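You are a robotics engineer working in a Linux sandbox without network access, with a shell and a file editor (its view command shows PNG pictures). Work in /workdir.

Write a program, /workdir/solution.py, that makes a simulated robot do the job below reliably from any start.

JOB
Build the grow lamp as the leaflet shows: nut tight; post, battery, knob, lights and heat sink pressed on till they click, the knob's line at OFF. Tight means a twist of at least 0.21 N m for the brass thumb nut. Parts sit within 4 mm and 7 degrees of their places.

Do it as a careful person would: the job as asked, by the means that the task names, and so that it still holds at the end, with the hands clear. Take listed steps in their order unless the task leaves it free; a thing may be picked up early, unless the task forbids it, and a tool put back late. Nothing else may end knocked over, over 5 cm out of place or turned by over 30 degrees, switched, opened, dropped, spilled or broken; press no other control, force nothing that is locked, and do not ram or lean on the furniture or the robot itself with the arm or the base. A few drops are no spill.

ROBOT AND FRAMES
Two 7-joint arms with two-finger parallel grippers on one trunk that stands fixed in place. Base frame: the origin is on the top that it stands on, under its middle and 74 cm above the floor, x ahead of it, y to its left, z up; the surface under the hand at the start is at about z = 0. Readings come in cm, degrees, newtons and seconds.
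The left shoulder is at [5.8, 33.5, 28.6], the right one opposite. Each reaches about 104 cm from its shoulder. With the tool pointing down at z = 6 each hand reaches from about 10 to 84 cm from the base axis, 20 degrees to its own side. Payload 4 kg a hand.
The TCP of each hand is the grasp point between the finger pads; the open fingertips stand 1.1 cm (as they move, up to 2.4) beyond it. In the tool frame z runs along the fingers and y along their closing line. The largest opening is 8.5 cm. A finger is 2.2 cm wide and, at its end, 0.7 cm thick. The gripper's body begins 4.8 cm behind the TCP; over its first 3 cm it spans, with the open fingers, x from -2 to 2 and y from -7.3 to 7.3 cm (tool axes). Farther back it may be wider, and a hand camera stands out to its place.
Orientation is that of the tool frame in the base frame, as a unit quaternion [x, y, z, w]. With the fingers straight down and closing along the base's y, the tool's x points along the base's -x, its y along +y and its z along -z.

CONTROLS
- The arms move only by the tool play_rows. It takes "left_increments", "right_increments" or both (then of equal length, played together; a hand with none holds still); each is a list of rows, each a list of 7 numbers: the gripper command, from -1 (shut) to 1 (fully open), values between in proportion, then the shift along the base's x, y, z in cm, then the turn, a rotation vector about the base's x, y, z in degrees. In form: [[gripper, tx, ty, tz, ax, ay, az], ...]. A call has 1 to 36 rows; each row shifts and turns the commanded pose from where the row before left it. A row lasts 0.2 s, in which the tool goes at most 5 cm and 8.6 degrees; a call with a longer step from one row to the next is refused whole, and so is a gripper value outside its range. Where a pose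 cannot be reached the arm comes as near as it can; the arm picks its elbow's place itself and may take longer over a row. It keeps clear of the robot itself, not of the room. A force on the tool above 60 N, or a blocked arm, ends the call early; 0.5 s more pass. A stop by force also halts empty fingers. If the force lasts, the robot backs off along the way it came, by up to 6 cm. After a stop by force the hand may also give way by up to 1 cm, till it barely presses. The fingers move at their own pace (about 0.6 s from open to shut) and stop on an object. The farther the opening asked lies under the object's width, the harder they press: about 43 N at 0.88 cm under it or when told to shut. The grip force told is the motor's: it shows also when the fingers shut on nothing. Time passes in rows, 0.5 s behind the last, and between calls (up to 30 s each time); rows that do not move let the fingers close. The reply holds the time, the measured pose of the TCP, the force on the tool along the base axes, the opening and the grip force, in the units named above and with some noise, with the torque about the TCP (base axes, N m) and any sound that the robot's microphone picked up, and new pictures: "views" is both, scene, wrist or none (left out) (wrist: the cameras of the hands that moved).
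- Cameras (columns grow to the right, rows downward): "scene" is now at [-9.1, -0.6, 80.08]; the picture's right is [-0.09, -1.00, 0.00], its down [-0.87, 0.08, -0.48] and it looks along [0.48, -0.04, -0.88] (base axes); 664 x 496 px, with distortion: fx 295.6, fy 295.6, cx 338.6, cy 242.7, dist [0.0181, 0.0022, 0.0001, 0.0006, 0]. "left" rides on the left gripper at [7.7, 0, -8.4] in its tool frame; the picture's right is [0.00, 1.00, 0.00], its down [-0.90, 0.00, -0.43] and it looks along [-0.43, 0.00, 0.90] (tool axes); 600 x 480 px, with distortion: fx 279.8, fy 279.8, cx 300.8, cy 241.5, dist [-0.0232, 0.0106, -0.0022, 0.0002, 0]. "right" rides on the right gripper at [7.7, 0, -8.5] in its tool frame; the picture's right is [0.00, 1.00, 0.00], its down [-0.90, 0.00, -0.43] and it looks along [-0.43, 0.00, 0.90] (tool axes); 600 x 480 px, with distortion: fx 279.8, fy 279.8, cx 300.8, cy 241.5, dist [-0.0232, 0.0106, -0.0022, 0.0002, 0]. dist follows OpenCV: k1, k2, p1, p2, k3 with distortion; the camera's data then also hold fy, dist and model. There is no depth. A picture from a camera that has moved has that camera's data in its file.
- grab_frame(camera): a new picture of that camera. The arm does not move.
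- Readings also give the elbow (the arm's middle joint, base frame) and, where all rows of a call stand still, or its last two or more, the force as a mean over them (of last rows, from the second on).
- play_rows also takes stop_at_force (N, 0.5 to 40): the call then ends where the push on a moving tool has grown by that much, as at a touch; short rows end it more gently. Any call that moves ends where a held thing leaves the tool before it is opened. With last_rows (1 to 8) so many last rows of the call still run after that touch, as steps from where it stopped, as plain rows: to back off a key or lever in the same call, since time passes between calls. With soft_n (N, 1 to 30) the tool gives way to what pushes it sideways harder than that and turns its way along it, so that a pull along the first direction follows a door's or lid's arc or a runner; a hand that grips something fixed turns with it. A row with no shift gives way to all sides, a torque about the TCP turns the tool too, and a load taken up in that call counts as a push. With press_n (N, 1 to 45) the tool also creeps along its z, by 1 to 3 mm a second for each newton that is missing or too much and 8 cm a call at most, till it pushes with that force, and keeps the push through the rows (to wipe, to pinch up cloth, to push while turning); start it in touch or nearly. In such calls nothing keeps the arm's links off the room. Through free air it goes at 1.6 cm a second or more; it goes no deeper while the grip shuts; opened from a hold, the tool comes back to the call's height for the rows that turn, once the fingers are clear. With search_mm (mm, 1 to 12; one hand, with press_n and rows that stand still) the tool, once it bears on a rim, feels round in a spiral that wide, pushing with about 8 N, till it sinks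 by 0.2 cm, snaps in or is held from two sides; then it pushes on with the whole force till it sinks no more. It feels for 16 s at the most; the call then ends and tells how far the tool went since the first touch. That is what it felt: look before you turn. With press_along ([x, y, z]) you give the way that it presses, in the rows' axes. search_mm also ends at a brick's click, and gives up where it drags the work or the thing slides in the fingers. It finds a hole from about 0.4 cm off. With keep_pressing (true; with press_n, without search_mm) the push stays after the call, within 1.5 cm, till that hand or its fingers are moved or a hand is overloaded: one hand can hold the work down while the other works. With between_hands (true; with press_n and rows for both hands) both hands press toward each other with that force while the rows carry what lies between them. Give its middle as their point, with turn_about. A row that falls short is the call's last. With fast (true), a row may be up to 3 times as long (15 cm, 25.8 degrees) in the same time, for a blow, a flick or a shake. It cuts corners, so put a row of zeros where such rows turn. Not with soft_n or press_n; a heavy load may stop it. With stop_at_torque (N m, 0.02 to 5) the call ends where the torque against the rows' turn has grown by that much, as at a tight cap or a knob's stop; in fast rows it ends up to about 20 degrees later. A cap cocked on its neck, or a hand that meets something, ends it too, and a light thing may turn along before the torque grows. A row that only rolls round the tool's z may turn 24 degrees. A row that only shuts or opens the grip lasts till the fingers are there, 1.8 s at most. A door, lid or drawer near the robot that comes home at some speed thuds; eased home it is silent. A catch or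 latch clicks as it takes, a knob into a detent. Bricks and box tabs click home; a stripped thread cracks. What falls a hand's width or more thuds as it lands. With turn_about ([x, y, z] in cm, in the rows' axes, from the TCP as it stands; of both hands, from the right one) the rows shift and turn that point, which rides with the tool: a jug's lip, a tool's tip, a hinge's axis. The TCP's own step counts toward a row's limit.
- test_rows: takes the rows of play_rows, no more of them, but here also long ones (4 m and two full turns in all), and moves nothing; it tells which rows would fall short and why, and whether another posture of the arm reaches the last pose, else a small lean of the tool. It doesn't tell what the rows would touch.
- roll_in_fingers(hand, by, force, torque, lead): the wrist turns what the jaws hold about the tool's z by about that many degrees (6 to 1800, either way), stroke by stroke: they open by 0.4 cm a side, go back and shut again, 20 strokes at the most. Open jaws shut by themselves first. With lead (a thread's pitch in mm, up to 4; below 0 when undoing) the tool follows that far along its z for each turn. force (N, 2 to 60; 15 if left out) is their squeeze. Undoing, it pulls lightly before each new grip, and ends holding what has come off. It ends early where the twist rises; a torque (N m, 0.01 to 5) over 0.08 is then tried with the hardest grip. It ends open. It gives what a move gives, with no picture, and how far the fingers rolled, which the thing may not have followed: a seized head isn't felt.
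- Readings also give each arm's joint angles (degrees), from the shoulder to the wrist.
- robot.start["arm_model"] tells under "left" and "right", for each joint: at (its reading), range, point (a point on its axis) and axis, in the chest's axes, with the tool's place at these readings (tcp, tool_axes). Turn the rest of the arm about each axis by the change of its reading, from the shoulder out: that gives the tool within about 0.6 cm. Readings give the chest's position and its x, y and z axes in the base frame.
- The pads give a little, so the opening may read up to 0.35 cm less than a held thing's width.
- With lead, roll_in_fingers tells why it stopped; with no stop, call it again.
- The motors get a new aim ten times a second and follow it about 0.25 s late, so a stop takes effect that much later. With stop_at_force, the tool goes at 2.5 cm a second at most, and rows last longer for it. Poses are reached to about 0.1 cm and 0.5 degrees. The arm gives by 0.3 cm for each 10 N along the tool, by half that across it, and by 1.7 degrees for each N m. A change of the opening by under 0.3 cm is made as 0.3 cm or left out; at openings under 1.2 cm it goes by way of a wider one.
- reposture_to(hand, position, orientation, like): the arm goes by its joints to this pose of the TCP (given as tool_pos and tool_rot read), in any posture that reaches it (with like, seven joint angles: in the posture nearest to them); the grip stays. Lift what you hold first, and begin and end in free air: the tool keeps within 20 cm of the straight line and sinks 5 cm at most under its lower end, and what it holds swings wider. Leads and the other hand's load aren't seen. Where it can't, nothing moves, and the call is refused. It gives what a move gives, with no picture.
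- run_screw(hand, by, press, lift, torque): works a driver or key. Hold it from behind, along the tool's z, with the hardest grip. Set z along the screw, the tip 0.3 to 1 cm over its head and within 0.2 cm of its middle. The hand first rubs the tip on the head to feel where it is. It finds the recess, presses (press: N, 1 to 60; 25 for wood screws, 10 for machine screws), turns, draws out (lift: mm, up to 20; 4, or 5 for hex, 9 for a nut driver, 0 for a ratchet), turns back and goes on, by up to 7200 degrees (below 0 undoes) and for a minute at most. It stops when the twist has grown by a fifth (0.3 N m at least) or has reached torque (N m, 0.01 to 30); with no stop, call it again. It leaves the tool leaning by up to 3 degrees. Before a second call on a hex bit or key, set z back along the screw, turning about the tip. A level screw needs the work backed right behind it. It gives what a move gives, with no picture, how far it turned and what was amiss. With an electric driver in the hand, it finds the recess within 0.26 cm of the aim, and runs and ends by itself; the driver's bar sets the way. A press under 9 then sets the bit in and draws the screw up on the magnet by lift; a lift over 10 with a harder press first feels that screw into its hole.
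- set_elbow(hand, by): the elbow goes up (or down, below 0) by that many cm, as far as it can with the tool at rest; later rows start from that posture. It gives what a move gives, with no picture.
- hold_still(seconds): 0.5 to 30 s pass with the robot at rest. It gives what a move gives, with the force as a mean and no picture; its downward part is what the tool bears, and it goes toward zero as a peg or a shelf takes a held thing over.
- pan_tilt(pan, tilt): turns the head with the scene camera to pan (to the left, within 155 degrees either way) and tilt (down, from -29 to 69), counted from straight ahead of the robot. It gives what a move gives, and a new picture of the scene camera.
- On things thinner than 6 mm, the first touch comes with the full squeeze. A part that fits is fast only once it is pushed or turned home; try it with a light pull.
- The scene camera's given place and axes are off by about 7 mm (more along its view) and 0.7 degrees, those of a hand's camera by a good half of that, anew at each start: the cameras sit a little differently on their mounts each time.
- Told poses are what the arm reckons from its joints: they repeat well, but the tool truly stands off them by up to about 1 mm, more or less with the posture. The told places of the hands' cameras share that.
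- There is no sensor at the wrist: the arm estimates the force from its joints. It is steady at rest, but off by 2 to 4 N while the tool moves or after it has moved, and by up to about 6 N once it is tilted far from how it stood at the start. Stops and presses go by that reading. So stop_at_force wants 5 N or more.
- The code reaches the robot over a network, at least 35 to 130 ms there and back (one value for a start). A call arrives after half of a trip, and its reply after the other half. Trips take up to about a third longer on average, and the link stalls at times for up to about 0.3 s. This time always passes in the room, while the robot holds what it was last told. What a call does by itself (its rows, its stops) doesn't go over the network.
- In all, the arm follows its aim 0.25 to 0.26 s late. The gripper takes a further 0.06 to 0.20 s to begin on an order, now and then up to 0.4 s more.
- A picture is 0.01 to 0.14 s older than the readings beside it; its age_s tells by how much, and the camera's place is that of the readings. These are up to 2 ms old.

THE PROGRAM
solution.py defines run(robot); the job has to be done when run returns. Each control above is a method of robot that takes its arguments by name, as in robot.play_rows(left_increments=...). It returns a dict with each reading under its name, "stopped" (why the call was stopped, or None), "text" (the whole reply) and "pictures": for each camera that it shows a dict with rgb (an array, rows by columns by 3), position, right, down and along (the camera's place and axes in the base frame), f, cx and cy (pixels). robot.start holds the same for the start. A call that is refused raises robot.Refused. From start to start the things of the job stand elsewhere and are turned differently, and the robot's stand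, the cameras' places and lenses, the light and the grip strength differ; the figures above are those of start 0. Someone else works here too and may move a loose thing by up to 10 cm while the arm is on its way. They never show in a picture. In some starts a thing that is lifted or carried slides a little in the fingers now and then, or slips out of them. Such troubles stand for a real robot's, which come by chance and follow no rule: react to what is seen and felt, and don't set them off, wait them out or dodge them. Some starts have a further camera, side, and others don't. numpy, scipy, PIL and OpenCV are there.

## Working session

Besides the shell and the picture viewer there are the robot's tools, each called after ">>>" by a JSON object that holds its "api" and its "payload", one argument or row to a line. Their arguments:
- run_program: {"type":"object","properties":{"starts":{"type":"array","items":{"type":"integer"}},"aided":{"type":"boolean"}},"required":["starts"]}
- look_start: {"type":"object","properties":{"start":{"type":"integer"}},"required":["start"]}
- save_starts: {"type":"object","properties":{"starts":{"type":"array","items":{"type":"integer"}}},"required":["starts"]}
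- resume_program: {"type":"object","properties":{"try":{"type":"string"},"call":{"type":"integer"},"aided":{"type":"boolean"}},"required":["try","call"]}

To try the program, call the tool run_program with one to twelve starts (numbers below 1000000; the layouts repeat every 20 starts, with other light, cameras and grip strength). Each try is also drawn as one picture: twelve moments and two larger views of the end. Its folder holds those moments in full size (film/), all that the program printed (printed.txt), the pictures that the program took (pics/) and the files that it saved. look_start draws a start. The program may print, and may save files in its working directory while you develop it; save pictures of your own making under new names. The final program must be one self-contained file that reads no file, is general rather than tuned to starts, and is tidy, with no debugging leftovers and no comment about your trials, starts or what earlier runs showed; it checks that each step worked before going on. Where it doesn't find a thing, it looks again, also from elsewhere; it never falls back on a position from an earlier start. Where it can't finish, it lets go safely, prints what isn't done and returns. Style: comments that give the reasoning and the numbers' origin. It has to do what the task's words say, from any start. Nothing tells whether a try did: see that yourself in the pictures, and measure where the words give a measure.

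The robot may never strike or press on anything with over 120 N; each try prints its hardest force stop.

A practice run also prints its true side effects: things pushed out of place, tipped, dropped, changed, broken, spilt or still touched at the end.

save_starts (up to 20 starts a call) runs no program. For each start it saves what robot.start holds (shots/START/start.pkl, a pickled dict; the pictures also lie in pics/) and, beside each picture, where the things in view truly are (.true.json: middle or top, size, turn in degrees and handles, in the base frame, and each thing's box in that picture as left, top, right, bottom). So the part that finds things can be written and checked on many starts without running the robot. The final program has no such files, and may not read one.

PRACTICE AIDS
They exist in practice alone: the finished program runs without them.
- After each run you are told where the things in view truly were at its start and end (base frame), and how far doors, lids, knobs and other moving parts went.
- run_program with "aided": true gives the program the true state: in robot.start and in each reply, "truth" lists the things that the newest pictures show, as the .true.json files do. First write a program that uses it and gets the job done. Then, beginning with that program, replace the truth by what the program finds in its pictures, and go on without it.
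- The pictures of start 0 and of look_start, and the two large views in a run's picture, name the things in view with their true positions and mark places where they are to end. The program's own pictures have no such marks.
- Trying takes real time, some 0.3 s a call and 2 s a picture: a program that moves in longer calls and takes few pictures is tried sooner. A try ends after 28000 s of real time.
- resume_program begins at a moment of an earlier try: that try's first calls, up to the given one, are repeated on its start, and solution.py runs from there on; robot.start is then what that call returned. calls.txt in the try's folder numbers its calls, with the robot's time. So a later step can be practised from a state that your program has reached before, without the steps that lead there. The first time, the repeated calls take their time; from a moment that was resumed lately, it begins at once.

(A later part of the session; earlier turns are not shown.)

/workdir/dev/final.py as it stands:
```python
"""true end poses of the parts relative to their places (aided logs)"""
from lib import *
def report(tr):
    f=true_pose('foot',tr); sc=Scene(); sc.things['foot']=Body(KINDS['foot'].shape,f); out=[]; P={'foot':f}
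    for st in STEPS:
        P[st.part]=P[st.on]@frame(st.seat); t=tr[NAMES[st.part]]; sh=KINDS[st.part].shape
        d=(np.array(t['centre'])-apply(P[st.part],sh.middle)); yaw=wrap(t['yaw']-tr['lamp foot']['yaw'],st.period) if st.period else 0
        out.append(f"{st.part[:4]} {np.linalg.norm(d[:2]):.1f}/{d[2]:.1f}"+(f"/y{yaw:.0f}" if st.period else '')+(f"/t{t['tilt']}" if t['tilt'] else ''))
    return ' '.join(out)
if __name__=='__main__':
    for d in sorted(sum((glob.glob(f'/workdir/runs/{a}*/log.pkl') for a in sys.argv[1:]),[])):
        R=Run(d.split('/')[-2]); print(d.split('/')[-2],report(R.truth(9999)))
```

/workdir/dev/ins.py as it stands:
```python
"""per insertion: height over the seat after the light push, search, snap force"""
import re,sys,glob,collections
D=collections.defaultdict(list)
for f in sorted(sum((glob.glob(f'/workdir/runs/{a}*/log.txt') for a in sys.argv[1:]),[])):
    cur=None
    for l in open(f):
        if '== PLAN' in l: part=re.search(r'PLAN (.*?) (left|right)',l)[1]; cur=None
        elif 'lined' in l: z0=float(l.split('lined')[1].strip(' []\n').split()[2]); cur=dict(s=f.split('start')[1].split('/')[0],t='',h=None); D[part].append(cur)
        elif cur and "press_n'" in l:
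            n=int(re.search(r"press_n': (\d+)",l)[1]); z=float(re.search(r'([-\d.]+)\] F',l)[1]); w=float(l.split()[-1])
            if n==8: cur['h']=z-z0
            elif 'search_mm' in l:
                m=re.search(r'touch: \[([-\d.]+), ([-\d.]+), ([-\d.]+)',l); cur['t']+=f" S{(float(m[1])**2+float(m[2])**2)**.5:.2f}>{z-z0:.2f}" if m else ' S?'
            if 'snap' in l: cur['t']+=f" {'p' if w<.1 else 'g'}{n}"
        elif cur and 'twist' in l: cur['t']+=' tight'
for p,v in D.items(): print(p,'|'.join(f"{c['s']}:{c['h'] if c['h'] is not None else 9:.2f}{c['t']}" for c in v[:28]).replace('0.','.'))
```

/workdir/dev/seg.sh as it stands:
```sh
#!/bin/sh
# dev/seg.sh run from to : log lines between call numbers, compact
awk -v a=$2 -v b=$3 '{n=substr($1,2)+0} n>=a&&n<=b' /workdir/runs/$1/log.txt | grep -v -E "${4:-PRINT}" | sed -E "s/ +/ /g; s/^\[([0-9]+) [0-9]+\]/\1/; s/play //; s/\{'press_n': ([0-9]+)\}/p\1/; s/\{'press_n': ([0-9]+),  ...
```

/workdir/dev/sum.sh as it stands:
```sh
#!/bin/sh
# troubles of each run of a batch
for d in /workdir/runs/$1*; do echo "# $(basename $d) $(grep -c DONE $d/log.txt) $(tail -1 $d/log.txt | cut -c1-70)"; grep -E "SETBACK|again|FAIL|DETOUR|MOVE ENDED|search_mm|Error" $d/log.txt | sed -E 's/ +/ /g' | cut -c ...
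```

>>> {"api": "run_program", "payload": {
  "starts": [15,11,7,1,0,2,5,12,13,14],
  "aided": true
}}

```text
start 15: the program ran to its end; ended at 1005 s after 344 calls; force stops 0; side effects: none; picture: runs/019_start15/film.png
truly, at the start (base frame, cm): lamp foot middle [31.6, -12.9, 2.3], turned -137.0 degrees; clay saucer middle [40.4, 23.2, 1.4], turned -88.0 degrees; white lamp head middle [42.2, -40.9, 1.4], turned -89.0 degrees; black spacer middle [25.4, 24.1, 0.8], turned -88.0 degrees; green battery middle [25.9, 11.1, 1.8], turned -88.0 degrees; timer knob middle [31.6, 23.9, 1.3], turned -88.0 degrees; square lamp post middle [35.9, 13.0, 8.7], turned -88.0 degrees; brass thumb nut middle [25.6, 18.1, 1.1], turned -88.0 degrees; red plug-in light middle [28.6, -30.9, 1.5], turned 45.0 degrees; blue plug-in light middle [28.7, -41.8, 1.5], turned 12.0 degrees; white plug-in light middle [28.2, -51.7, 1.7], turned -160.0 degrees; black heat sink middle [33.9, -41.1, 1.6], turned -89.0 degrees; grow lamp leaflet middle [60.5, -12.0, 13.3], turned -90.0 degrees; yellow lamp tray middle [33.6, 18.5, 1.7], turned -88.0 degrees; grey lamp tray middle [34.7, -41.1, 0.7], turned -89.0 degrees
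truly, at the end (base frame, cm): lamp foot middle [31.6, -12.9, 2.3], turned -137.0 degrees; clay saucer middle [31.9, -15.4, 2.2], turned 167.0 degrees; white lamp head middle [34.1, -14.0, 14.7], turned -137.0 degrees; black spacer middle [39.7, -8.9, 16.1], turned -104.0 degrees; green battery middle [34.2, -4.7, 2.6], turned -138.0 degrees; timer knob middle [22.5, -15.6, 2.1], turned -137.0 degrees; square lamp post middle [39.5, -8.9, 9.5], turned -46.0 degrees; brass thumb nut middle [39.5, -8.9, 17.2], turned -14.0 degrees; white plug-in light middle [29.5, -18.4, 15.2], turned -106.0 degrees; black heat sink middle [32.3, -15.8, 16.3], turned 43.0 degrees; blue towel middle [26.9, 42.0, 2.0], its own corners [[25.0, 42.3, 0.1], [18.5, 37.8, 1.2], [35.0, 36.6, 1.5], [41.3, 38.4, 0.1]], 21% lying open; grey lamp tray middle [34.7, -41.1, 0.7], turned -89.0 degrees; drip tube middle [26.5, -72.0, 0.2]; drip tube middle [26.5, -73.9, 0.2]; tube plug middle [54.3, -72.0, 0.7], turned 90.0 degrees; drip tube middle [26.5, -75.8, 0.2]
The lamp is built.

start 11: the program ran to its end; ended at 1043 s after 371 calls; force stops 0; side effects: none; picture: runs/019_start11/film.png
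truly, at the start (base frame, cm): lamp foot middle [25.4, -5.6, 2.3], turned -162.0 degrees; clay saucer middle [35.4, 31.4, 1.4], turned -87.0 degrees; white lamp head middle [37.5, -30.9, 1.4], turned -90.0 degrees; black spacer middle [20.4, 32.2, 0.8], turned -87.0 degrees; green battery middle [21.0, 19.2, 1.8], turned -87.0 degrees; timer knob middle [26.6, 32.0, 1.3], turned -87.0 degrees; square lamp post middle [30.9, 21.2, 8.7], turned -87.0 degrees; brass thumb nut middle [20.7, 26.2, 1.1], turned -87.0 degrees; red plug-in light middle [21.5, -24.5, 1.5], turned -90.0 degrees; blue plug-in light middle [23.2, -32.9, 1.5], turned 18.0 degrees; white plug-in light middle [23.8, -48.5, 1.1], turned 124.0 degrees; black heat sink middle [29.6, -32.4, 1.6], turned 81.0 degrees; grow lamp leaflet middle [55.5, -2.0, 13.3], turned -90.0 degrees; yellow lamp tray middle [28.7, 26.6, 1.7], turned -87.0 degrees; grey lamp tray middle [30.0, -31.0, 0.7], turned -90.0 degrees
truly, at the end (base frame, cm): lamp foot middle [25.5, -5.6, 2.3], turned -162.0 degrees; clay saucer middle [24.6, -8.0, 2.2], turned -122.0 degrees; white lamp head middle [27.2, -7.6, 14.7], turned -163.0 degrees; black spacer middle [34.4, -5.4, 16.1], turned -176.0 degrees; green battery middle [31.3, 0.7, 2.6], turned -162.0 degrees; timer knob middle [16.1, -4.3, 2.1], turned -162.0 degrees; square lamp post middle [34.3, -5.4, 9.5], turned -72.0 degrees; brass thumb nut middle [34.3, -5.4, 17.2], turned -127.0 degrees; black heat sink middle [24.8, -8.3, 16.3], turned 17.0 degrees; tube plug middle [49.3, -62.0, 0.7], turned 90.0 degrees; tube plug middle [49.3, -63.9, 0.7], turned 90.0 degrees; tube plug middle [49.3, -65.8, 0.7], turned 90.0 degrees; blue towel middle [21.9, 52.0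, 2.0], its own corners [[20.0, 52.3, 0.1], [13.4, 47.8, 1.2], [30.0, 46.6, 1.5], [36.3, 48.4, 0.1]], 21% lying open; tube plug middle [49.3, -67.7, 0.7], turned 90.0 degrees; tube plug middle [49.3, -69.6, 0.7], turned 90.0 degrees; drip tube middle [21.5, -62.0, 0.2]
The lamp is built.

start 7: the program ran to its end; ended at 853 s after 302 calls; force stops 0; side effects: none; picture: runs/019_start7/film.png
truly, at the start (base frame, cm): lamp foot middle [26.4, -3.1, 2.3], turned -134.0 degrees; clay saucer middle [35.1, 31.0, 1.4], turned -84.0 degrees; white lamp head middle [37.5, -30.9, 1.4], turned -90.0 degrees; black spacer middle [20.0, 31.0, 0.8], turned -84.0 degrees; green battery middle [21.3, 18.1, 1.8], turned -84.0 degrees; timer knob middle [26.3, 31.1, 1.3], turned -84.0 degrees; square lamp post middle [31.1, 20.6, 8.7], turned -84.0 degrees; brass thumb nut middle [20.6, 25.0, 1.1], turned -84.0 degrees; red plug-in light middle [23.4, -21.5, 1.5], turned -156.0 degrees; blue plug-in light middle [21.5, -31.0, 1.5], turned -90.0 degrees; white plug-in light middle [18.0, -37.4, 1.5], turned -55.0 degrees; black heat sink middle [29.2, -31.0, 1.6], turned -90.0 degrees; grow lamp leaflet middle [56.3, -0.7, 13.3], turned -92.0 degrees; yellow lamp tray middle [28.6, 25.8, 1.7], turned -84.0 degrees; grey lamp tray middle [30.0, -31.0, 0.7], turned -90.0 degrees
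truly, at the end (base frame, cm): lamp foot middle [26.4, -3.2, 2.3], turned -134.0 degrees; clay saucer middle [26.9, -5.6, 2.2], turned 143.0 degrees; white lamp head middle [29.0, -4.1, 14.7], turned -134.0 degrees; black spacer middle [34.2, 1.2, 16.1], turned -145.0 degrees; green battery middle [28.6, 5.2, 2.6], turned -133.0 degrees; timer knob middle [17.5, -6.4, 2.1], turned -134.0 degrees; square lamp post middle [34.1, 1.3, 9.5], turned -44.0 degrees; brass thumb nut middle [34.1, 1.3, 17.2], turned -96.0 degrees; black heat sink middle [27.2, -5.9, 16.3], turned -134.0 degrees; tube plug middle [49.3, -62.0, 0.7], turned 90.0 degrees; tube plug middle [49.3, -63.9, 0.7], turned 90.0 degrees; tube plug middle [49.3, -65.8, 0.7], turned 90.0 degrees; blue towel middle [21.9, 52.0, 2.0], its own corners [[20.0, 52.3, 0.1], [13.4, 47.8, 1.2], [30.0, 46.6, 1.5], [36.3, 48.4, 0.1]], 21% lying open; tube plug middle [49.3, -67.7, 0.7], turned 90.0 degrees; tube plug middle [49.3, -69.6, 0.7], turned 90.0 degrees; drip tube middle [21.5, -62.0, 0.2]
The lamp is built.

start 1: the program ran to its end; ended at 802 s after 279 calls; force stops 0; side effects: none; picture: runs/019_start1/film.png
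truly, at the start (base frame, cm): lamp foot middle [29.8, 0.0, 2.3], turned -174.0 degrees; clay saucer middle [37.0, 31.5, 1.4], turned -90.0 degrees; white lamp head middle [37.5, -30.9, 1.4], turned -90.0 degrees; black spacer middle [22.0, 33.0, 0.8], turned -90.0 degrees; green battery middle [22.0, 20.0, 1.8], turned -90.0 degrees; timer knob middle [28.2, 32.5, 1.3], turned -90.0 degrees; square lamp post middle [32.0, 21.5, 8.7], turned -90.0 degrees; brass thumb nut middle [22.0, 27.0, 1.1], turned -90.0 degrees; black heat sink middle [28.5, -32.7, 1.6], turned 90.0 degrees; grow lamp leaflet middle [55.5, -2.0, 13.3], turned -90.0 degrees; yellow lamp tray middle [30.0, 27.0, 1.7], turned -90.0 degrees; grey lamp tray middle [30.0, -31.0, 0.7], turned -90.0 degrees; blue towel middle [21.9, 52.0, 2.0], its own corners [[20.0, 52.3, 0.1], [13.4, 47.8, 1.2], [30.0, 46.6, 1.5], [36.3, 48.4, 0.1]], 21% lying open
truly, at the end (base frame, cm): lamp foot middle [29.9, -0.1, 2.3], turned -174.0 degrees; clay saucer middle [28.6, -2.2, 2.2], turned -82.0 degrees; white lamp head middle [31.2, -2.4, 14.7], turned -175.0 degrees; black spacer middle [38.7, -1.8, 16.1], turned -130.0 degrees; green battery middle [36.9, 4.8, 2.6], turned -174.0 degrees; timer knob middle [21.0, 3.3, 2.1], turned -175.0 degrees; square lamp post middle [38.5, -1.7, 9.5], turned -84.0 degrees; brass thumb nut middle [38.5, -1.7, 17.2], turned -142.0 degrees; black heat sink middle [28.6, -2.6, 16.3], turned 5.0 degrees; tube plug middle [49.3, -62.0, 0.7], turned 90.0 degrees; tube plug middle [49.3, -63.9, 0.7], turned 90.0 degrees; tube plug middle [49.3, -65.8, 0.7], turned 90.0 degrees; blue towel middle [21.9, 52.0, 2.0], its own corners [[20.0, 52.3, 0.1], [13.4, 47.8, 1.2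], [30.0, 46.6, 1.5], [36.3, 48.4, 0.1]], 21% lying open; tube plug middle [49.3, -67.7, 0.7], turned 90.0 degrees; tube plug middle [49.3, -69.6, 0.7], turned 90.0 degrees; drip tube middle [21.5, -62.0, 0.2]
The lamp is built.

start 0: the program ran to its end; ended at 797 s after 283 calls; force stops 0; side effects: none; picture: runs/019_start0/film.png
truly, at the start (base frame, cm): lamp foot middle [28.2, -2.4, 2.3], turned -117.0 degrees; clay saucer middle [37.0, 31.5, 1.4], turned -90.0 degrees; white lamp head middle [37.5, -30.9, 1.4], turned -90.0 degrees; black spacer middle [22.0, 33.0, 0.8], turned -90.0 degrees; green battery middle [22.0, 20.0, 1.8], turned -90.0 degrees; timer knob middle [28.2, 32.5, 1.3], turned -90.0 degrees; square lamp post middle [32.0, 21.5, 8.7], turned -90.0 degrees; brass thumb nut middle [22.0, 27.0, 1.1], turned -90.0 degrees; red plug-in light middle [21.5, -24.5, 1.5], turned -90.0 degrees; blue plug-in light middle [21.5, -31.0, 1.5], turned -90.0 degrees; white plug-in light middle [18.6, -36.9, 1.5], turned -101.0 degrees; black heat sink middle [27.5, -28.8, 1.6], turned -82.0 degrees; grow lamp leaflet middle [55.5, -2.0, 13.3], turned -90.0 degrees; yellow lamp tray middle [30.0, 27.0, 1.7], turned -90.0 degrees; grey lamp tray middle [30.0, -31.0, 0.7], turned -90.0 degrees
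truly, at the end (base frame, cm): lamp foot middle [28.3, -2.5, 2.3], turned -117.0 degrees; clay saucer middle [29.4, -4.7, 2.2], turned -178.0 degrees; white lamp head middle [30.9, -2.6, 14.7], turned -118.0 degrees; green battery middle [28.0, 6.1, 2.6], turned -117.0 degrees; timer knob middle [20.6, -8.1, 2.1], turned -117.0 degrees; square lamp post middle [34.4, 4.0, 9.5], turned -27.0 degrees; brass thumb nut middle [34.4, 3.9, 17.2], turned 3.0 degrees; black heat sink middle [29.7, -4.9, 16.3], turned -118.0 degrees; tube plug middle [49.3, -62.0, 0.7], turned 90.0 degrees; tube plug middle [49.3, -63.9, 0.7], turned 90.0 degrees; tube plug middle [49.3, -65.8, 0.7], turned 90.0 degrees; blue towel middle [21.9, 52.0, 2.0], its own corners [[20.0, 52.3, 0.1], [13.4, 47.8, 1.2], [30.0, 46.6, 1.5], [36.3, 48.4, 0.1]], 21% lying open; tube plug middle [49.3, -67.7, 0.7], turned 90.0 degrees; tube plug middle [49.3, -69.6, 0.7], turned 90.0 degrees; drip tube middle [21.5, -62.0, 0.2]; tube plug middle [49.3, -71.5, 0.7], turned 90.0 degrees
The lamp is built.

start 2: the program ran to its end; ended at 810 s after 280 calls; force stops 0; side effects: none; picture: runs/019_start2/film.png
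truly, at the start (base frame, cm): lamp foot middle [30.8, -11.0, 2.3], turned 170.0 degrees; clay saucer middle [42.0, 26.5, 1.4], turned -90.0 degrees; white lamp head middle [42.5, -35.9, 1.4], turned -90.0 degrees; black spacer middle [27.0, 28.0, 0.8], turned -90.0 degrees; green battery middle [27.0, 15.0, 1.8], turned -90.0 degrees; timer knob middle [33.2, 27.5, 1.3], turned -90.0 degrees; square lamp post middle [37.0, 16.5, 8.7], turned -90.0 degrees; brass thumb nut middle [27.0, 22.0, 1.1], turned -90.0 degrees; red plug-in light middle [26.5, -29.5, 1.5], turned -90.0 degrees; blue plug-in light middle [28.9, -34.3, 1.5], turned 172.0 degrees; white plug-in light middle [32.6, -46.1, 1.5], turned -102.0 degrees; black heat sink middle [34.2, -36.0, 1.6], turned -90.0 degrees; yellow lamp tray middle [35.0, 22.0, 1.7], turned -90.0 degrees; grow lamp leaflet middle [61.0, -8.0, 13.3], turned -91.0 degrees; grey lamp tray middle [35.0, -36.0, 0.7], turned -90.0 degrees
truly, at the end (base frame, cm): lamp foot middle [30.8, -10.7, 2.3], turned 169.0 degrees; clay saucer middle [29.0, -12.5, 2.2], turned -98.0 degrees; white lamp head middle [31.4, -13.3, 14.7], turned 168.0 degrees; green battery middle [39.0, -8.0, 2.6], turned 169.0 degrees; timer knob middle [23.3, -5.0, 2.1], turned 169.0 degrees; square lamp post middle [38.7, -14.8, 9.5], turned -101.0 degrees; brass thumb nut middle [38.7, -14.8, 17.2], turned -67.0 degrees; red plug-in light middle [32.6, -13.6, 15.2], turned -70.0 degrees; blue plug-in light middle [28.9, -12.8, 15.2], turned 129.0 degrees; black heat sink middle [28.9, -12.8, 16.3], turned -11.0 degrees; blue towel middle [26.9, 47.0, 2.0], its own corners [[25.0, 47.3, 0.1], [18.5, 42.8, 1.2], [35.0, 41.6, 1.5], [41.3, 43.4,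 0.1]], 21% lying open; drip tube middle [26.5, -67.0, 0.2]; drip tube middle [26.5, -68.9, 0.2]; drip tube middle [26.5, -70.8, 0.2]; tube plug middle [54.3, -67.0, 0.7], turned 90.0 degrees; tube plug middle [54.3, -68.9, 0.7], turned 90.0 degrees
The lamp is built.

start 5: the program ran to its end; ended at 790 s after 272 calls; force stops 0; side effects: none; picture: runs/019_start5/film.png
truly, at the start (base frame, cm): lamp foot middle [30.3, 3.2, 2.3], turned -79.0 degrees; clay saucer middle [41.2, 37.0, 1.4], turned -91.0 degrees; white lamp head middle [42.5, -25.9, 1.4], turned -90.0 degrees; black spacer middle [26.2, 38.7, 0.8], turned -91.0 degrees; green battery middle [26.1, 25.7, 1.8], turned -91.0 degrees; timer knob middle [32.4, 38.1, 1.3], turned -91.0 degrees; square lamp post middle [36.1, 27.1, 8.7], turned -91.0 degrees; brass thumb nut middle [26.2, 32.7, 1.1], turned -91.0 degrees; red plug-in light middle [28.2, -15.2, 1.5], turned -155.0 degrees; blue plug-in light middle [26.5, -26.0, 1.5], turned -90.0 degrees; white plug-in light middle [32.6, -36.8, 1.5], turned 115.0 degrees; black heat sink middle [34.2, -26.0, 1.6], turned -90.0 degrees; yellow lamp tray middle [34.2, 32.6, 1.7], turned -91.0 degrees; blue towel middle [26.9, 57.0, 2.0], its own corners [[25.0, 57.3, 0.1], [18.5, 52.8, 1.2], [35.0, 51.6, 1.5], [41.3, 53.4, 0.1]], 21% lying open; grow lamp leaflet middle [60.5, 3.0, 13.3], turned -90.0 degrees; grey lamp tray middle [35.0, -26.0, 0.7], turned -90.0 degrees
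truly, at the end (base frame, cm): lamp foot middle [30.5, 2.9, 2.3], turned -79.0 degrees; clay saucer middle [32.7, 1.9, 2.2], turned 116.0 degrees; white lamp head middle [32.7, 4.5, 14.7], turned -79.0 degrees; black spacer middle [31.4, 11.9, 16.1], turned -66.0 degrees; green battery middle [24.9, 9.5, 2.6], turned -79.0 degrees; timer knob middle [28.0, -6.2, 2.1], turned -79.0 degrees; square lamp post middle [31.3, 11.8, 9.5], turned -169.0 degrees; brass thumb nut middle [31.3, 11.7, 17.2], turned 42.0 degrees; black heat sink middle [33.2, 1.9, 16.3], turned -80.0 degrees; blue towel middle [26.9, 57.0, 2.0], its own corners [[25.0, 57.3, 0.1], [18.5, 52.8, 1.2], [35.0, 51.6, 1.5], [41.3, 53.4, 0.1]], 21% lying open; drip tube middle [26.5, -57.0, 0.2]; drip tube middle [26.5, -58.9, 0.2]; drip tube middle [26.5, -60.8, 0.2]; drip tube middle [26.5, -62.7, 0.2]; drip tube middle [26.5, -64.6, 0.2]; drip tube middle [26.5, -66.5, 0.2]
The lamp is built.

start 12: the program ran to its end; ended at 827 s after 297 calls; force stops 0; side effects: none; picture: runs/019_start12/film.png
truly, at the start (base frame, cm): lamp foot middle [37.1, 2.0, 2.3], turned -76.0 degrees; clay saucer middle [42.0, 36.5, 1.4], turned -90.0 degrees; white lamp head middle [42.5, -25.9, 1.4], turned -90.0 degrees; black spacer middle [27.0, 38.0, 0.8], turned -90.0 degrees; green battery middle [27.0, 25.0, 1.8], turned -90.0 degrees; timer knob middle [33.2, 37.5, 1.3], turned -90.0 degrees; square lamp post middle [37.0, 26.5, 8.7], turned -90.0 degrees; brass thumb nut middle [27.0, 32.0, 1.1], turned -90.0 degrees; red plug-in light middle [26.5, -19.5, 1.5], turned -90.0 degrees; blue plug-in light middle [26.5, -26.0, 1.5], turned -90.0 degrees; white plug-in light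 middle [27.6, -43.6, 1.1], turned -18.0 degrees; black heat sink middle [34.7, -28.4, 1.6], turned 104.0 degrees; grow lamp leaflet middle [60.5, 3.0, 13.3], turned -90.0 degrees; grey lamp tray middle [35.0, -26.0, 0.7], turned -90.0 degrees; yellow lamp tray middle [35.0, 32.0, 1.7], turned -90.0 degrees; blue towel middle [26.9, 57.0, 2.0], its own corners [[25.0, 57.3, 0.1], [18.5, 52.8, 1.2], [35.0, 51.6, 1.5], [41.3, 53.4, 0.1]], 21% lying open
truly, at the end (base frame, cm): lamp foot middle [37.2, 2.0, 2.3], turned -76.0 degrees; clay saucer middle [39.5, 1.1, 2.2], turned 119.0 degrees; white lamp head middle [39.3, 3.7, 14.7], turned -76.0 degrees; green battery middle [31.3, 8.3, 2.6], turned -75.0 degrees; timer knob middle [35.2, -7.2, 2.1], turned -76.0 degrees; square lamp post middle [37.6, 10.9, 9.5], turned -166.0 degrees; brass thumb nut middle [37.6, 10.9, 17.2], turned -45.0 degrees; black heat sink middle [39.9, 1.2, 16.3], turned 104.0 degrees; blue towel middle [26.9, 57.0, 2.0], its own corners [[25.0, 57.3, 0.1], [18.5, 52.8, 1.2], [35.0, 51.6, 1.5], [41.3, 53.4, 0.1]], 21% lying open; drip tube middle [26.5, -57.0, 0.2]; drip tube middle [26.5, -58.9, 0.2]; drip tube middle [26.5, -60.8, 0.2]; drip tube middle [26.5, -62.7, 0.2]; drip tube middle [26.5, -64.6, 0.2]; drip tube middle [26.5, -66.5, 0.2]; tube plug middle [54.3, -57.0, 0.7], turned 90.0 degrees
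The lamp is built.

start 13: the program ran to its end; ended at 806 s after 287 calls; force stops 0; side effects: none; picture: runs/019_start13/film.png
truly, at the start (base frame, cm): lamp foot middle [30.1, -8.1, 2.3], turned 169.0 degrees; clay saucer middle [37.0, 26.5, 1.4], turned -90.0 degrees; white lamp head middle [37.5, -35.9, 1.4], turned -90.0 degrees; black spacer middle [22.0, 28.0, 0.8], turned -90.0 degrees; green battery middle [22.0, 15.0, 1.8], turned -90.0 degrees; timer knob middle [28.2, 27.5, 1.3], turned -90.0 degrees; square lamp post middle [32.0, 16.5, 8.7], turned -90.0 degrees; brass thumb nut middle [22.0, 22.0, 1.1], turned -90.0 degrees; red plug-in light middle [21.5, -29.5, 1.5], turned -90.0 degrees; blue plug-in light middle [21.5, -36.0, 1.5], turned -90.0 degrees; black heat sink middle [29.2, -36.0, 1.6], turned -90.0 degrees; grow lamp leaflet middle [56.1, -12.6, 13.3], turned -90.0 degrees; yellow lamp tray middle [30.0, 22.0, 1.7], turned -90.0 degrees; grey lamp tray middle [30.0, -36.0, 0.7], turned -90.0 degrees
truly, at the end (base frame, cm): lamp foot middle [30.1, -8.2, 2.3], turned 169.0 degrees; clay saucer middle [28.2, -9.9, 2.2], turned -117.0 degrees; white lamp head middle [30.6, -10.8, 14.7], turned 168.0 degrees; green battery middle [38.2, -5.6, 2.6], turned 169.0 degrees; timer knob middle [22.6, -2.4, 2.1], turned 168.0 degrees; square lamp post middle [37.9, -12.3, 9.5], turned 79.0 degrees; brass thumb nut middle [37.9, -12.3, 17.2], turned 157.0 degrees; black heat sink middle [28.1, -10.3, 16.3], turned -12.0 degrees; tube plug middle [49.3, -67.0, 0.7], turned 90.0 degrees; tube plug middle [49.3, -68.9, 0.7], turned 90.0 degrees; tube plug middle [49.3, -70.8, 0.7], turned 90.0 degrees;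 blue towel middle [21.9, 47.0, 2.0], its own corners [[20.0, 47.3, 0.1], [13.5, 42.8, 1.2], [30.0, 41.6, 1.5], [36.3, 43.4, 0.1]], 21% lying open; tube plug middle [49.3, -72.7, 0.7], turned 90.0 degrees; drip tube middle [21.5, -67.0, 0.2]; tube plug middle [49.3, -74.6, 0.7], turned 90.0 degrees; drip tube middle [21.5, -68.9, 0.2]
The lamp is built.

start 14: the program ran to its end; ended at 789 s after 267 calls; force stops 0; side effects: none; picture: runs/019_start14/film.png
truly, at the start (base frame, cm): lamp foot middle [25.7, -9.2, 2.3], turned -16.0 degrees; clay saucer middle [35.9, 27.8, 1.4], turned -86.0 degrees; white lamp head middle [37.5, -35.9, 1.4], turned -90.0 degrees; black spacer middle [20.9, 28.4, 0.8], turned -86.0 degrees; green battery middle [21.7, 15.4, 1.8], turned -86.0 degrees; timer knob middle [27.1, 28.3, 1.3], turned -86.0 degrees; square lamp post middle [31.6, 17.5, 8.7], turned -86.0 degrees; brass thumb nut middle [21.3, 22.4, 1.1], turned -86.0 degrees; red plug-in light middle [24.4, -26.6, 1.5], turned 73.0 degrees; blue plug-in light middle [21.5, -36.0, 1.5], turned -90.0 degrees; white plug-in light middle [29.5, -53.8, 1.1], turned -18.0 degrees; black heat sink middle [29.0, -40.2, 1.6], turned 114.0 degrees; grow lamp leaflet middle [56.0, -6.9, 13.3], turned -90.0 degrees; grey lamp tray middle [30.0, -36.0, 0.7], turned -90.0 degrees; yellow lamp tray middle [29.2, 22.9, 1.7], turned -86.0 degrees
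truly, at the end (base frame, cm): lamp foot middle [25.8, -9.1, 2.3], turned -17.0 degrees; clay saucer middle [27.8, -7.6, 2.2], turned -179.0 degrees; white lamp head middle [25.5, -6.5, 14.7], turned -17.0 degrees; green battery middle [17.4, -11.0, 2.6], turned 163.0 degrees; timer knob middle [32.7, -15.6, 2.1], turned -17.0 degrees; square lamp post middle [18.4, -4.3, 9.5], turned 73.0 degrees; brass thumb nut middle [18.4, -4.3, 17.2], turned -145.0 degrees; blue plug-in light middle [27.9, -7.3, 15.2], turned -153.0 degrees; black heat sink middle [27.9, -7.3, 16.3], turned 162.0 degrees; tube plug middle [49.3, -67.0, 0.7], turned 90.0 degrees; tube plug middle [49.3, -68.9, 0.7], turned 90.0 degrees; blue towel middle [21.9, 47.0, 2.0], its own corners [[20.0, 47.3, 0.1], [13.5, 42.8, 1.2], [30.0, 41.6, 1.5], [36.3, 43.4, 0.1]], 21% lying open; tube plug middle [49.3, -70.8, 0.7], turned 90.0 degrees; tube plug middle [49.3, -72.7, 0.7], turned 90.0 degrees; drip tube middle [21.5, -67.0, 0.2]; tube plug middle [49.3, -74.6, 0.7], turned 90.0 degrees
The lamp is built.
```

```bash
cd /workdir; cp -r src src_ctx6a; dev/sum.sh 019 10 120 | grep -v "follow foot 1 FAIL"; cd dev; python final.py 019 | sed 's/019_start//'; cd ..; python dev/ins.py 019
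```

```text
# 019_start0 11 [283 797] PRINT The lamp is built.
[130 328] follow head 1 FAIL [ 37.49 -31.13 1.4 ] y-89.0 t0.0 s0.03 T[34.8, -32.3, 1.4] y-90 t0
[132 332] again head T[34.8, -32.3, 1.4] y-90 t0 cpu 62 mb 401
# 019_start1 11 [279 802] PRINT The lamp is built.
[95 266] play r {'press_n': 12.0, 'search_mm': 3} the right tool went since the first touch: [0.01, -0.09, -0.76] | stop
[227 704] play l {'press_n': 12.0, 'search_mm': 3} the left tool went since the first touch: [0.12, -0.03, -0.22] [28.64
# 019_start11 11 [371 1042] PRINT The lamp is built.
[53 180] follow saucer 1 FAIL [35.64 31.4 1.4 ] y0.0 t0.0 s0.02 T[35.8, 34.4, 1.4] y-87 t0
[59 195] again saucer T[35.8, 34.4, 1.4] y-87 t0 cpu 47 mb 398
[111 302] play r {'press_n': 12.0, 'search_mm': 3} the right tool went since the first touch: [-0.07, 0.0, -0.74] | stop
[161 397] follow post 3 FAIL [34.05 -5.59 9.5 ] y-162.2 t0.0 s0.23 T[34.3, -5.3, 9.5] y-72 t0
[201 491] !! SETBACK in locate the foot is nowhere to be seen
[315 907] play l {'press_n': 12.0, 'search_mm': 3} the left tool went since the first touch: [0.1, 0.01, -0.28] | stoppe
[364 1026] play l {'press_n': 12.0, 'search_mm': 3} the left tool went since the first touch: [-0.07, 0.16, -0.25] | sto
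# 019_start12 11 [297 827] PRINT The lamp is built.
[241 714] follow white light 1 FAIL [ 27.65 -43.48 1.08] y3.7 t0.0 s0.33 T[27.6, -43.6, 1.1] y-18 t0
[242 715] !! SETBACK in grip it is not between the fingers
# 019_start13 11 [287 806] PRINT The lamp is built.
# 019_start14 11 [267 789] PRINT The lamp is built.
[92 252] play r {'press_n': 12.0, 'search_mm': 3} the right tool went since the first touch: [0.25, -0.15, -0.95] | stop
[261 775] play r {'press_n': 12.0, 'search_mm': 3} the right tool went since the first touch: [0.27, 0.0, -0.27] | stopp
# 019_start15 11 [344 1005] PRINT The lamp is built.
[96 270] play l {'press_n': 12.0, 'search_mm': 3} the left tool went since the first touch: [-0.01, 0.06, -0.74] | stopp
[201 656] play l {'press_n': 12.0, 'search_mm': 3} the left tool went since the first touch: [-0.12, 0.29, -0.27] [34.97
[223 706] play r {'press_n': 12.0, 'search_mm': 3} the right tool went since the first touch: [-0.11, 0.12, -0.24] | sto
[235 726] == PLAN white light right DETOUR cost 7.6 slant 47 open 4.4
[237 740] follow white light 1 FAIL [ 28.14 -51.48 1.66] y15.3 t93.1 s0.42 T[28.2, -51.7, 1.7] y-160 t90
[243 755] again white light T[28.2, -51.7, 1.7] y-160 t90 cpu 70 mb 386
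[243 755] == PLAN white light right DETOUR cost 7.6 slant 47 open 4.4
[247 773] follow white light 1 FAIL [ 28.3 -51.96 1.63] y17.2 t90.0 s0.17 T[28.2, -51.7, 1.7] y-160 t90
[248 774] !! SETBACK in grip it is not between the fingers
[248 774] == PLAN white light right DETOUR cost 7.1 slant 36 open 4.4
# 019_start2 11 [280 810] PRINT The lamp is built.
[57 198] play l {'press_n': 12.0, 'search_mm': 3} the left tool went since the first touch: [-0.06, 0.56, -0.39] | stopp
# 019_start5 11 [272 790] PRINT The lamp is built.
[243 726] play r {'press_n': 12.0, 'search_mm': 3} the right tool went since the first touch: [-0.01, -0.34, -0.24] | st
[271 784] follow head 1 FAIL [32.56 4.55 14.74] y-79.3 t0.1 s0.40 T[32.7, 4.5, 14.7] y-79 t0
# 019_start7 11 [302 853] PRINT The lamp is built.
[222 684] play l {'press_n': 12.0, 'search_mm': 3} the left tool went since the first touch: [0.01, 0.14, -0.11] | stopp
[249 742] play l {'press_n': 12.0, 'search_mm': 3} the left tool went since the first touch: [0.09, 0.01, -0.29] | stopp
[270 790] play l {'press_n': 12.0, 'search_mm': 3} the left tool went since the first touch: [0.01, -0.09, -0.2] | stopp
[301 846] follow head 1 FAIL [29.12 -4.15 14.71] y-134.0 t0.1 s0.39 T[29.0, -4.1, 14.7] y-134 t0
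0 sauc 0.2/0.0 batt 0.1/0.0/y0 knob 0.2/0.0/y0 post 0.1/0.0/y0 head 0.3/0.0/y-1 spac 0.1/0.0 nut 0.1/0.0 red  0.2/0.0 blue 0.3/0.0 whit 0.3/0.0/t1 heat 0.3/0.0/y-1
1 sauc 0.2/0.0 batt 0.0/0.0/y0 knob 0.2/0.0/y-1 post 0.2/0.0/y0 head 0.2/0.0/y-1 spac 0.1/0.0 nut 0.2/0.0 red  0.2/0.0 blue 0.3/0.0 whit 0.3/0.1 heat 0.3/0.0/y-1
11 sauc 0.2/0.0 batt 0.0/0.0/y0 knob 0.1/0.0/y0 post 0.1/0.0/y0 head 0.2/0.0/y-1 spac 0.1/0.0 nut 0.1/0.0 red  0.2/0.0 blue 0.3/0.0 whit 0.3/0.1/t1 heat 0.3/0.0/y-1
12 sauc 0.2/0.0 batt 0.1/0.0/y1 knob 0.0/0.0/y0 post 0.1/0.0/y0 head 0.2/0.0/y0 spac 0.1/0.0 nut 0.1/0.0 red  0.2/0.0 blue 0.2/0.0 whit 0.2/0.0 heat 0.2/0.0/y0
13 sauc 0.2/0.0 batt 0.1/0.0/y0 knob 0.1/0.0/y-1 post 0.1/0.0/y0 head 0.2/0.0/y-1 spac 0.1/0.0 nut 0.1/0.0 red  0.1/0.0 blue 0.2/0.0/t1 whit 0.3/0.0 heat 0.2/0.0/y-1
14 sauc 0.2/0.0 batt 0.1/0.0/y0 knob 0.1/0.0/y0 post 0.2/0.0/y0 head 0.2/0.0/y0 spac 0.2/0.0 nut 0.2/0.0 red  0.2/0.0 blue 0.3/0.0 whit 0.3/0.0 heat 0.3/0.0/y-1
15 sauc 0.2/0.0 batt 0.0/0.0/y-1 knob 0.1/0.0/y0 post 0.2/0.0/y1 head 0.1/0.0/y0 spac 0.1/0.0 nut 0.2/0.0 red  0.2/0.1/t2 blue 0.0/0.0 whit 0.0/0.0 heat 0.0/0.0/y0
2 sauc 0.1/0.0 batt 0.1/0.0/y0 knob 0.0/0.0/y0 post 0.1/0.0/y0 head 0.2/0.0/y-1 spac 0.1/0.0 nut 0.1/0.0 red  0.1/0.0 blue 0.2/0.0 whit 0.2/0.0 heat 0.2/0.0/y0
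5 sauc 0.3/0.0 batt 0.1/0.0/y0 knob 0.0/0.0/y0 post 0.2/0.0/y0 head 0.2/0.0/y0 spac 0.2/0.0 nut 0.2/0.0 red  0.1/0.0 blue 0.2/0.0 whit 0.2/0.0/t2 heat 0.2/0.0/y-1
7 sauc 0.2/0.0 batt 0.1/0.0/y1 knob 0.0/0.0/y0 post 0.2/0.0/y0 head 0.1/0.0/y0 spac 0.1/0.0 nut 0.2/0.0 red  0.2/0.0 blue 0.2/0.0 whit 0.1/0.0/t2 heat 0.2/0.0/y0
saucer 0:.16|1:.05|11:.09|12:9.00|13:.00|14:.06|15:.06|2:.37 S.56>.00|5:.07|7:.16
battery 0:-.11 g8|1:.00 g18|11:.01 g18|12:.03 g28|13:-.03 g18|14:.04 g18|15:-.04 g18|2:.00 g18|5:.02 g28|7:.04 g18
knob 0:.02 g28|1:.82 S.09>.05 p40|11:.82 S.07>.10 p40|12:.05 g28|13:.02 p40|14:1.05 S.29>.09 g18|15:.81 S.06>.06 g28|2:.08 p32|5:.08 g28|7:.08 p40
post 0:.05 g45|1:.10 g38|11:.06 g28|12:.05 g38|13:.09 g38|14:.08 g28|15:.02 g38|2:.05 g28|5:.05 g38|7:.08
head 0:.15|1:-.01|11:-.01|12:.04|13:-.01|14:.06|15:-.05|2:.00|5:.01|7:.04
spacer 0:-.02|1:.03|11:-.04|12:.05|13:-.01|14:.05|15:.02|2:-.02|5:.06|7:.03
nut 0:.76 tight|1:.76 tight|11:.73 tight|12:.77 tight|13:.72 tight|14:.79 tight|15:.74 tight|2:.74 tight|5:.80 tight|7:.77 tight
red light 0:.66 g28|1:.48 g18|11:.66 p32|12:9.00 g28|13:.58 g28|14:9.00 g28|15:.69 S.31>.41 g28|2:.49 g28|5:.48 g28|7:.70 S.14>.56 p32
blue light 0:.67 p32|1:.69 S.12>.45 p32|11:9.00 S.10>.43 g28|12:9.00 p40|13:.62 p22|14:.65 p40|15:.69 S.16>.45 p32|2:.67 p32|5:.54 g28|7:.69 S.09>.39 g28
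white light 0:.60 g28|1:.66 g28|11:.53 g28|12:9.00 p22|13:.59 p22|14:.47 g18|15:.70 S.05>.44 p32|2:.61 g28|5:.74 S.34>.49 g28|7:9.00 S.09>.49 p22
heat sink 0:-.09 p32|1:.20 g18|11:.53 S.17>.30 g28|12:.15 p40|13:.18 g28|14:.49 S.27>.20 g18|15:.12 p32|2:.44 p22|5:.18 g28|7:.18 g28
```

```bash
cd /workdir; dev/seg.sh 019_start11 146 215 | cut -c1-170; echo; dev/seg.sh 019_start2 49 62;  echo; dev/seg.sh 019_start7 112 135 'PRINT|ok'
```

```text
149 head 1 ok [37.66 -30.8 1.45] y-90.2 t0.1 s0.88 T[37.5 -30.9 1.4] y-90 t0
151 head 1 ok [37.65 -30.81 1.44] y-90.1 t0.1 s0.85 T[37.5 -30.9 1.4] y-90 t0
151 head 2 ok [37.65 -30.81 1.44] y-90.1 t0.0 s0.86 T[37.5 -30.9 1.4] y-90 t0
155 held [37.69 -30.76 2.42] y-90.3 t0.3 s0.83 tool [7.4 -0.01 1.85] T[37.6 -30.9 2.4] y-90 t0
157 held [26.26 -4.39 20.72] y-161.4 t0.2 s0.82 tool [7.4 -0. 1.86] T[26.1 -4.5 20.7] y-161 t0
157 foot 1 FAIL [25.54 -5.68 2.3] y-161.2 t0.0 s0.00 T[25.4 -5.6 2.3] y-161 t0
157 post 1 ok [34.41 -5.25 9.5] y18.0 t0.0 s0.75 T[34.3 -5.3 9.5] y-72 t0
159 held [27.55 -7.68 19.74] y-161.4 t0.2 s0.83 tool [7.39 -0.01 1.86] T[27.4 -7.7 19.7] y-161 t0
159 foot 2 ok [25.41 -5.76 2.3] y-162.6 t0.0 s0.76 T[25.4 -5.6 2.3] y-161 t0
159 post 2 ok [34.42 -5.28 9.5] y-162.6 t0.0 s0.74 T[34.3 -5.3 9.5] y-72 t0
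161 held [27.52 -7.56 19.69] y-162.4 t0.3 s0.84 tool [7.39 -0.01 1.85] T[27.4 -7.6 19.6] y-162 t0
161 foot 3 ok [25.37 -5.8 2.3] y-162.9 t0.0 s0.74 T[25.4 -5.6 2.3] y-161 t0
161 post 3 FAIL [34.05 -5.59 9.5] y-162.2 t0.0 s0.23 T[34.3 -5.3 9.5] y-72 t0
167 search foot 3 [22.59 10.78 2.12] y161.1 t0.6 s0.19 | [36.83 7.14 2.51] y7.7 t0.3 s0.17 T[25.4 -5.6 2.3] y-161 t0
177 repo l {} [31.52 -4.19 27.07] F [0.5 -0.6 -0.2] w 2.65
183 search foot 7 [40.14 -47.51 2.31] y102.0 t0.1 s0.23 | [25.44 -33.47 1.99] y84.5 t0.1 s0.16 T[25.4 -5.6 2.3] y-161 t0
185 repo l {} [33.51 49.1 27.0] F [1.3 0.1 -1.7] w 2.65
193 repo l {} [32.26 -4.4 26.96] F [1.8 0.7 -0.9] w 2.65
201 search foot 7 [2.69 3.17 2.29] y-139.5 t0.4 s0.23 | [3.74 -1.87 2.26] y53.9 t0.2 s0.15 T[25.4 -5.6 2.3] y-161 t0
201 !! SETBACK in locate the foot is nowhere to be seen
204 held [26.12 7.96 2.61] y-159.6 t3.2 s0.82 tool [7.39 -0.02 2.32] T[26.0 7.9 2.5] y-159 t4
206 l {'press_n': 6.0} [33.03 10.62 2.97] F [-0.3 0.7 7.6] w 2.65
207 l {'press_n': 6.0} [33.03 10.61 2.97] F [0.7 1.3 4.2] w 2.65
209 == PLAN head right direct cost 1.4 slant 0 open 4.5
212 head 1 ok [26. 7.89 0.99] y-159.9 t0.2 s0.91 T[26.0 7.9 1.0] y-160 t0
214 head 1 ok [26. 7.88 0.99] y-159.9 t0.0 s0.57 T[26.0 7.9 1.0] y-160 t0
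214 head 2 ok [26. 7.88 0.98] y-159.9 t0.1 s0.73 T[26.0 7.9 1.0] y-160 t0

50 held [42.16 26.49 2.32] y-0.6 t0.3 s0.80 tool [-0.04 0.03 1.05] T[42.0 26.5 2.3] y-90 t0
52 held [30.99 -15.78 4.35] y-10.4 t0.2 s0.86 tool [-0.05 0.03 1.05] T[30.9 -15.8 4.3] y-100 t0
52 foot 1 ok [30.86 -11.01 2.16] y169.6 t0.3 s0.58 T[30.8 -11.0 2.3] y170 t0
54 held [29.09 -12.88 3.37] y-10.4 t0.2 s0.86 tool [-0.05 0.03 1.06] T[29.0 -12.9 3.4] y-100 t0
54 foot 2 ok [30.9 -11.04 2.23] y169.8 t0.6 s0.48 T[30.8 -11.0 2.3] y170 t0
54 lined [29.03 -12.88 3.26]
56 l {'press_n': 8.0} [29.08 -12.86 3.63] F [-2.8 4.9 7.7] w 7.75
57 l {'press_n': 12.0 'search_mm': 3} the left tool went since the first touch: [-0.06 0.56 -0.39] |  it sank and bears again or is held from two sides [29.04 -12.29 3.26] F [0.7 0.4 -1.7] w
58 l {'press_n': 10.0} [29.04 -12.39 3.22] F [-2.1 3.3 10.0] w 7.75
61 foot 1 ok [30.8 -10.87 2.24] y170.0 t0.4 s0.54 T[30.8 -10.7 2.3] y169 t0
61 saucer 1 ok [28.79 -12.8 1.74] y-8.6 t4.9 s0.66 T[29.0 -12.4 2.2] y-98 t0
61 misfit [0.21 -0.45 4.92 0.]
61 DONE saucer T[29.0 -12.4 2.2] y-98 t0 cpu 48 mb 396
61 == PLAN battery right direct cost 0.8 slant 0 open 4.6

113 misfit [0.21 0.04 0.02 0.27]
113 DONE knob T[17.5 -6.4 2.1] y-134 t0 cpu 54 mb 403
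113 == PLAN post right direct cost 0.4 slant 0 open 3.0
120 held [30.98 20.53 9.68] y5.7 t0.3 s0.76 tool [-0.04 -0.05 6.75] T[31.1 20.5 9.7] y-84 t0
122 held [36.62 -1.4 14.75] y45.4 t0.3 s0.72 tool [-0.04 -0.08 6.75] T[36.7 -1.4 14.8] y-44 t1
124 held [34.09 1.27 13.77] y47.4 t0.5 s0.77 tool [-0.03 -0.08 6.76] T[34.2 1.3 13.8] y-42 t1
124 lined [34.2 1.2 16.26]
126 r {'press_n': 8.0} [34.17 1.2 17.39] F [-0.8 0.7 -1.2] w 1.21
127 r {'press_n': 8.0} [34.21 1.23 16.34] F [-1.0 0.4 7.9] w 1.21
128 r {'press_n': 8.0} [34.21 1.23 16.34] F [-1.1 0.5 7.8] w 1.21
129 r {'press_n': 18.0} [34.25 1.27 16.33] F [-2.4 -1.4 17.2] w 1.21
130 r {'press_n': 28.0} [34.26 1.3 16.32] F [-4.5 -3.4 27.0] w 1.21
131 r {'press_n': 38.0} [34.28 1.4 16.27] F [-5.4 -4.6 37.9] w 1.21
132 r {'press_n': 45.0} [34.3 1.43 16.26] F [-6.5 -6.0 43.8] w 1.21
```

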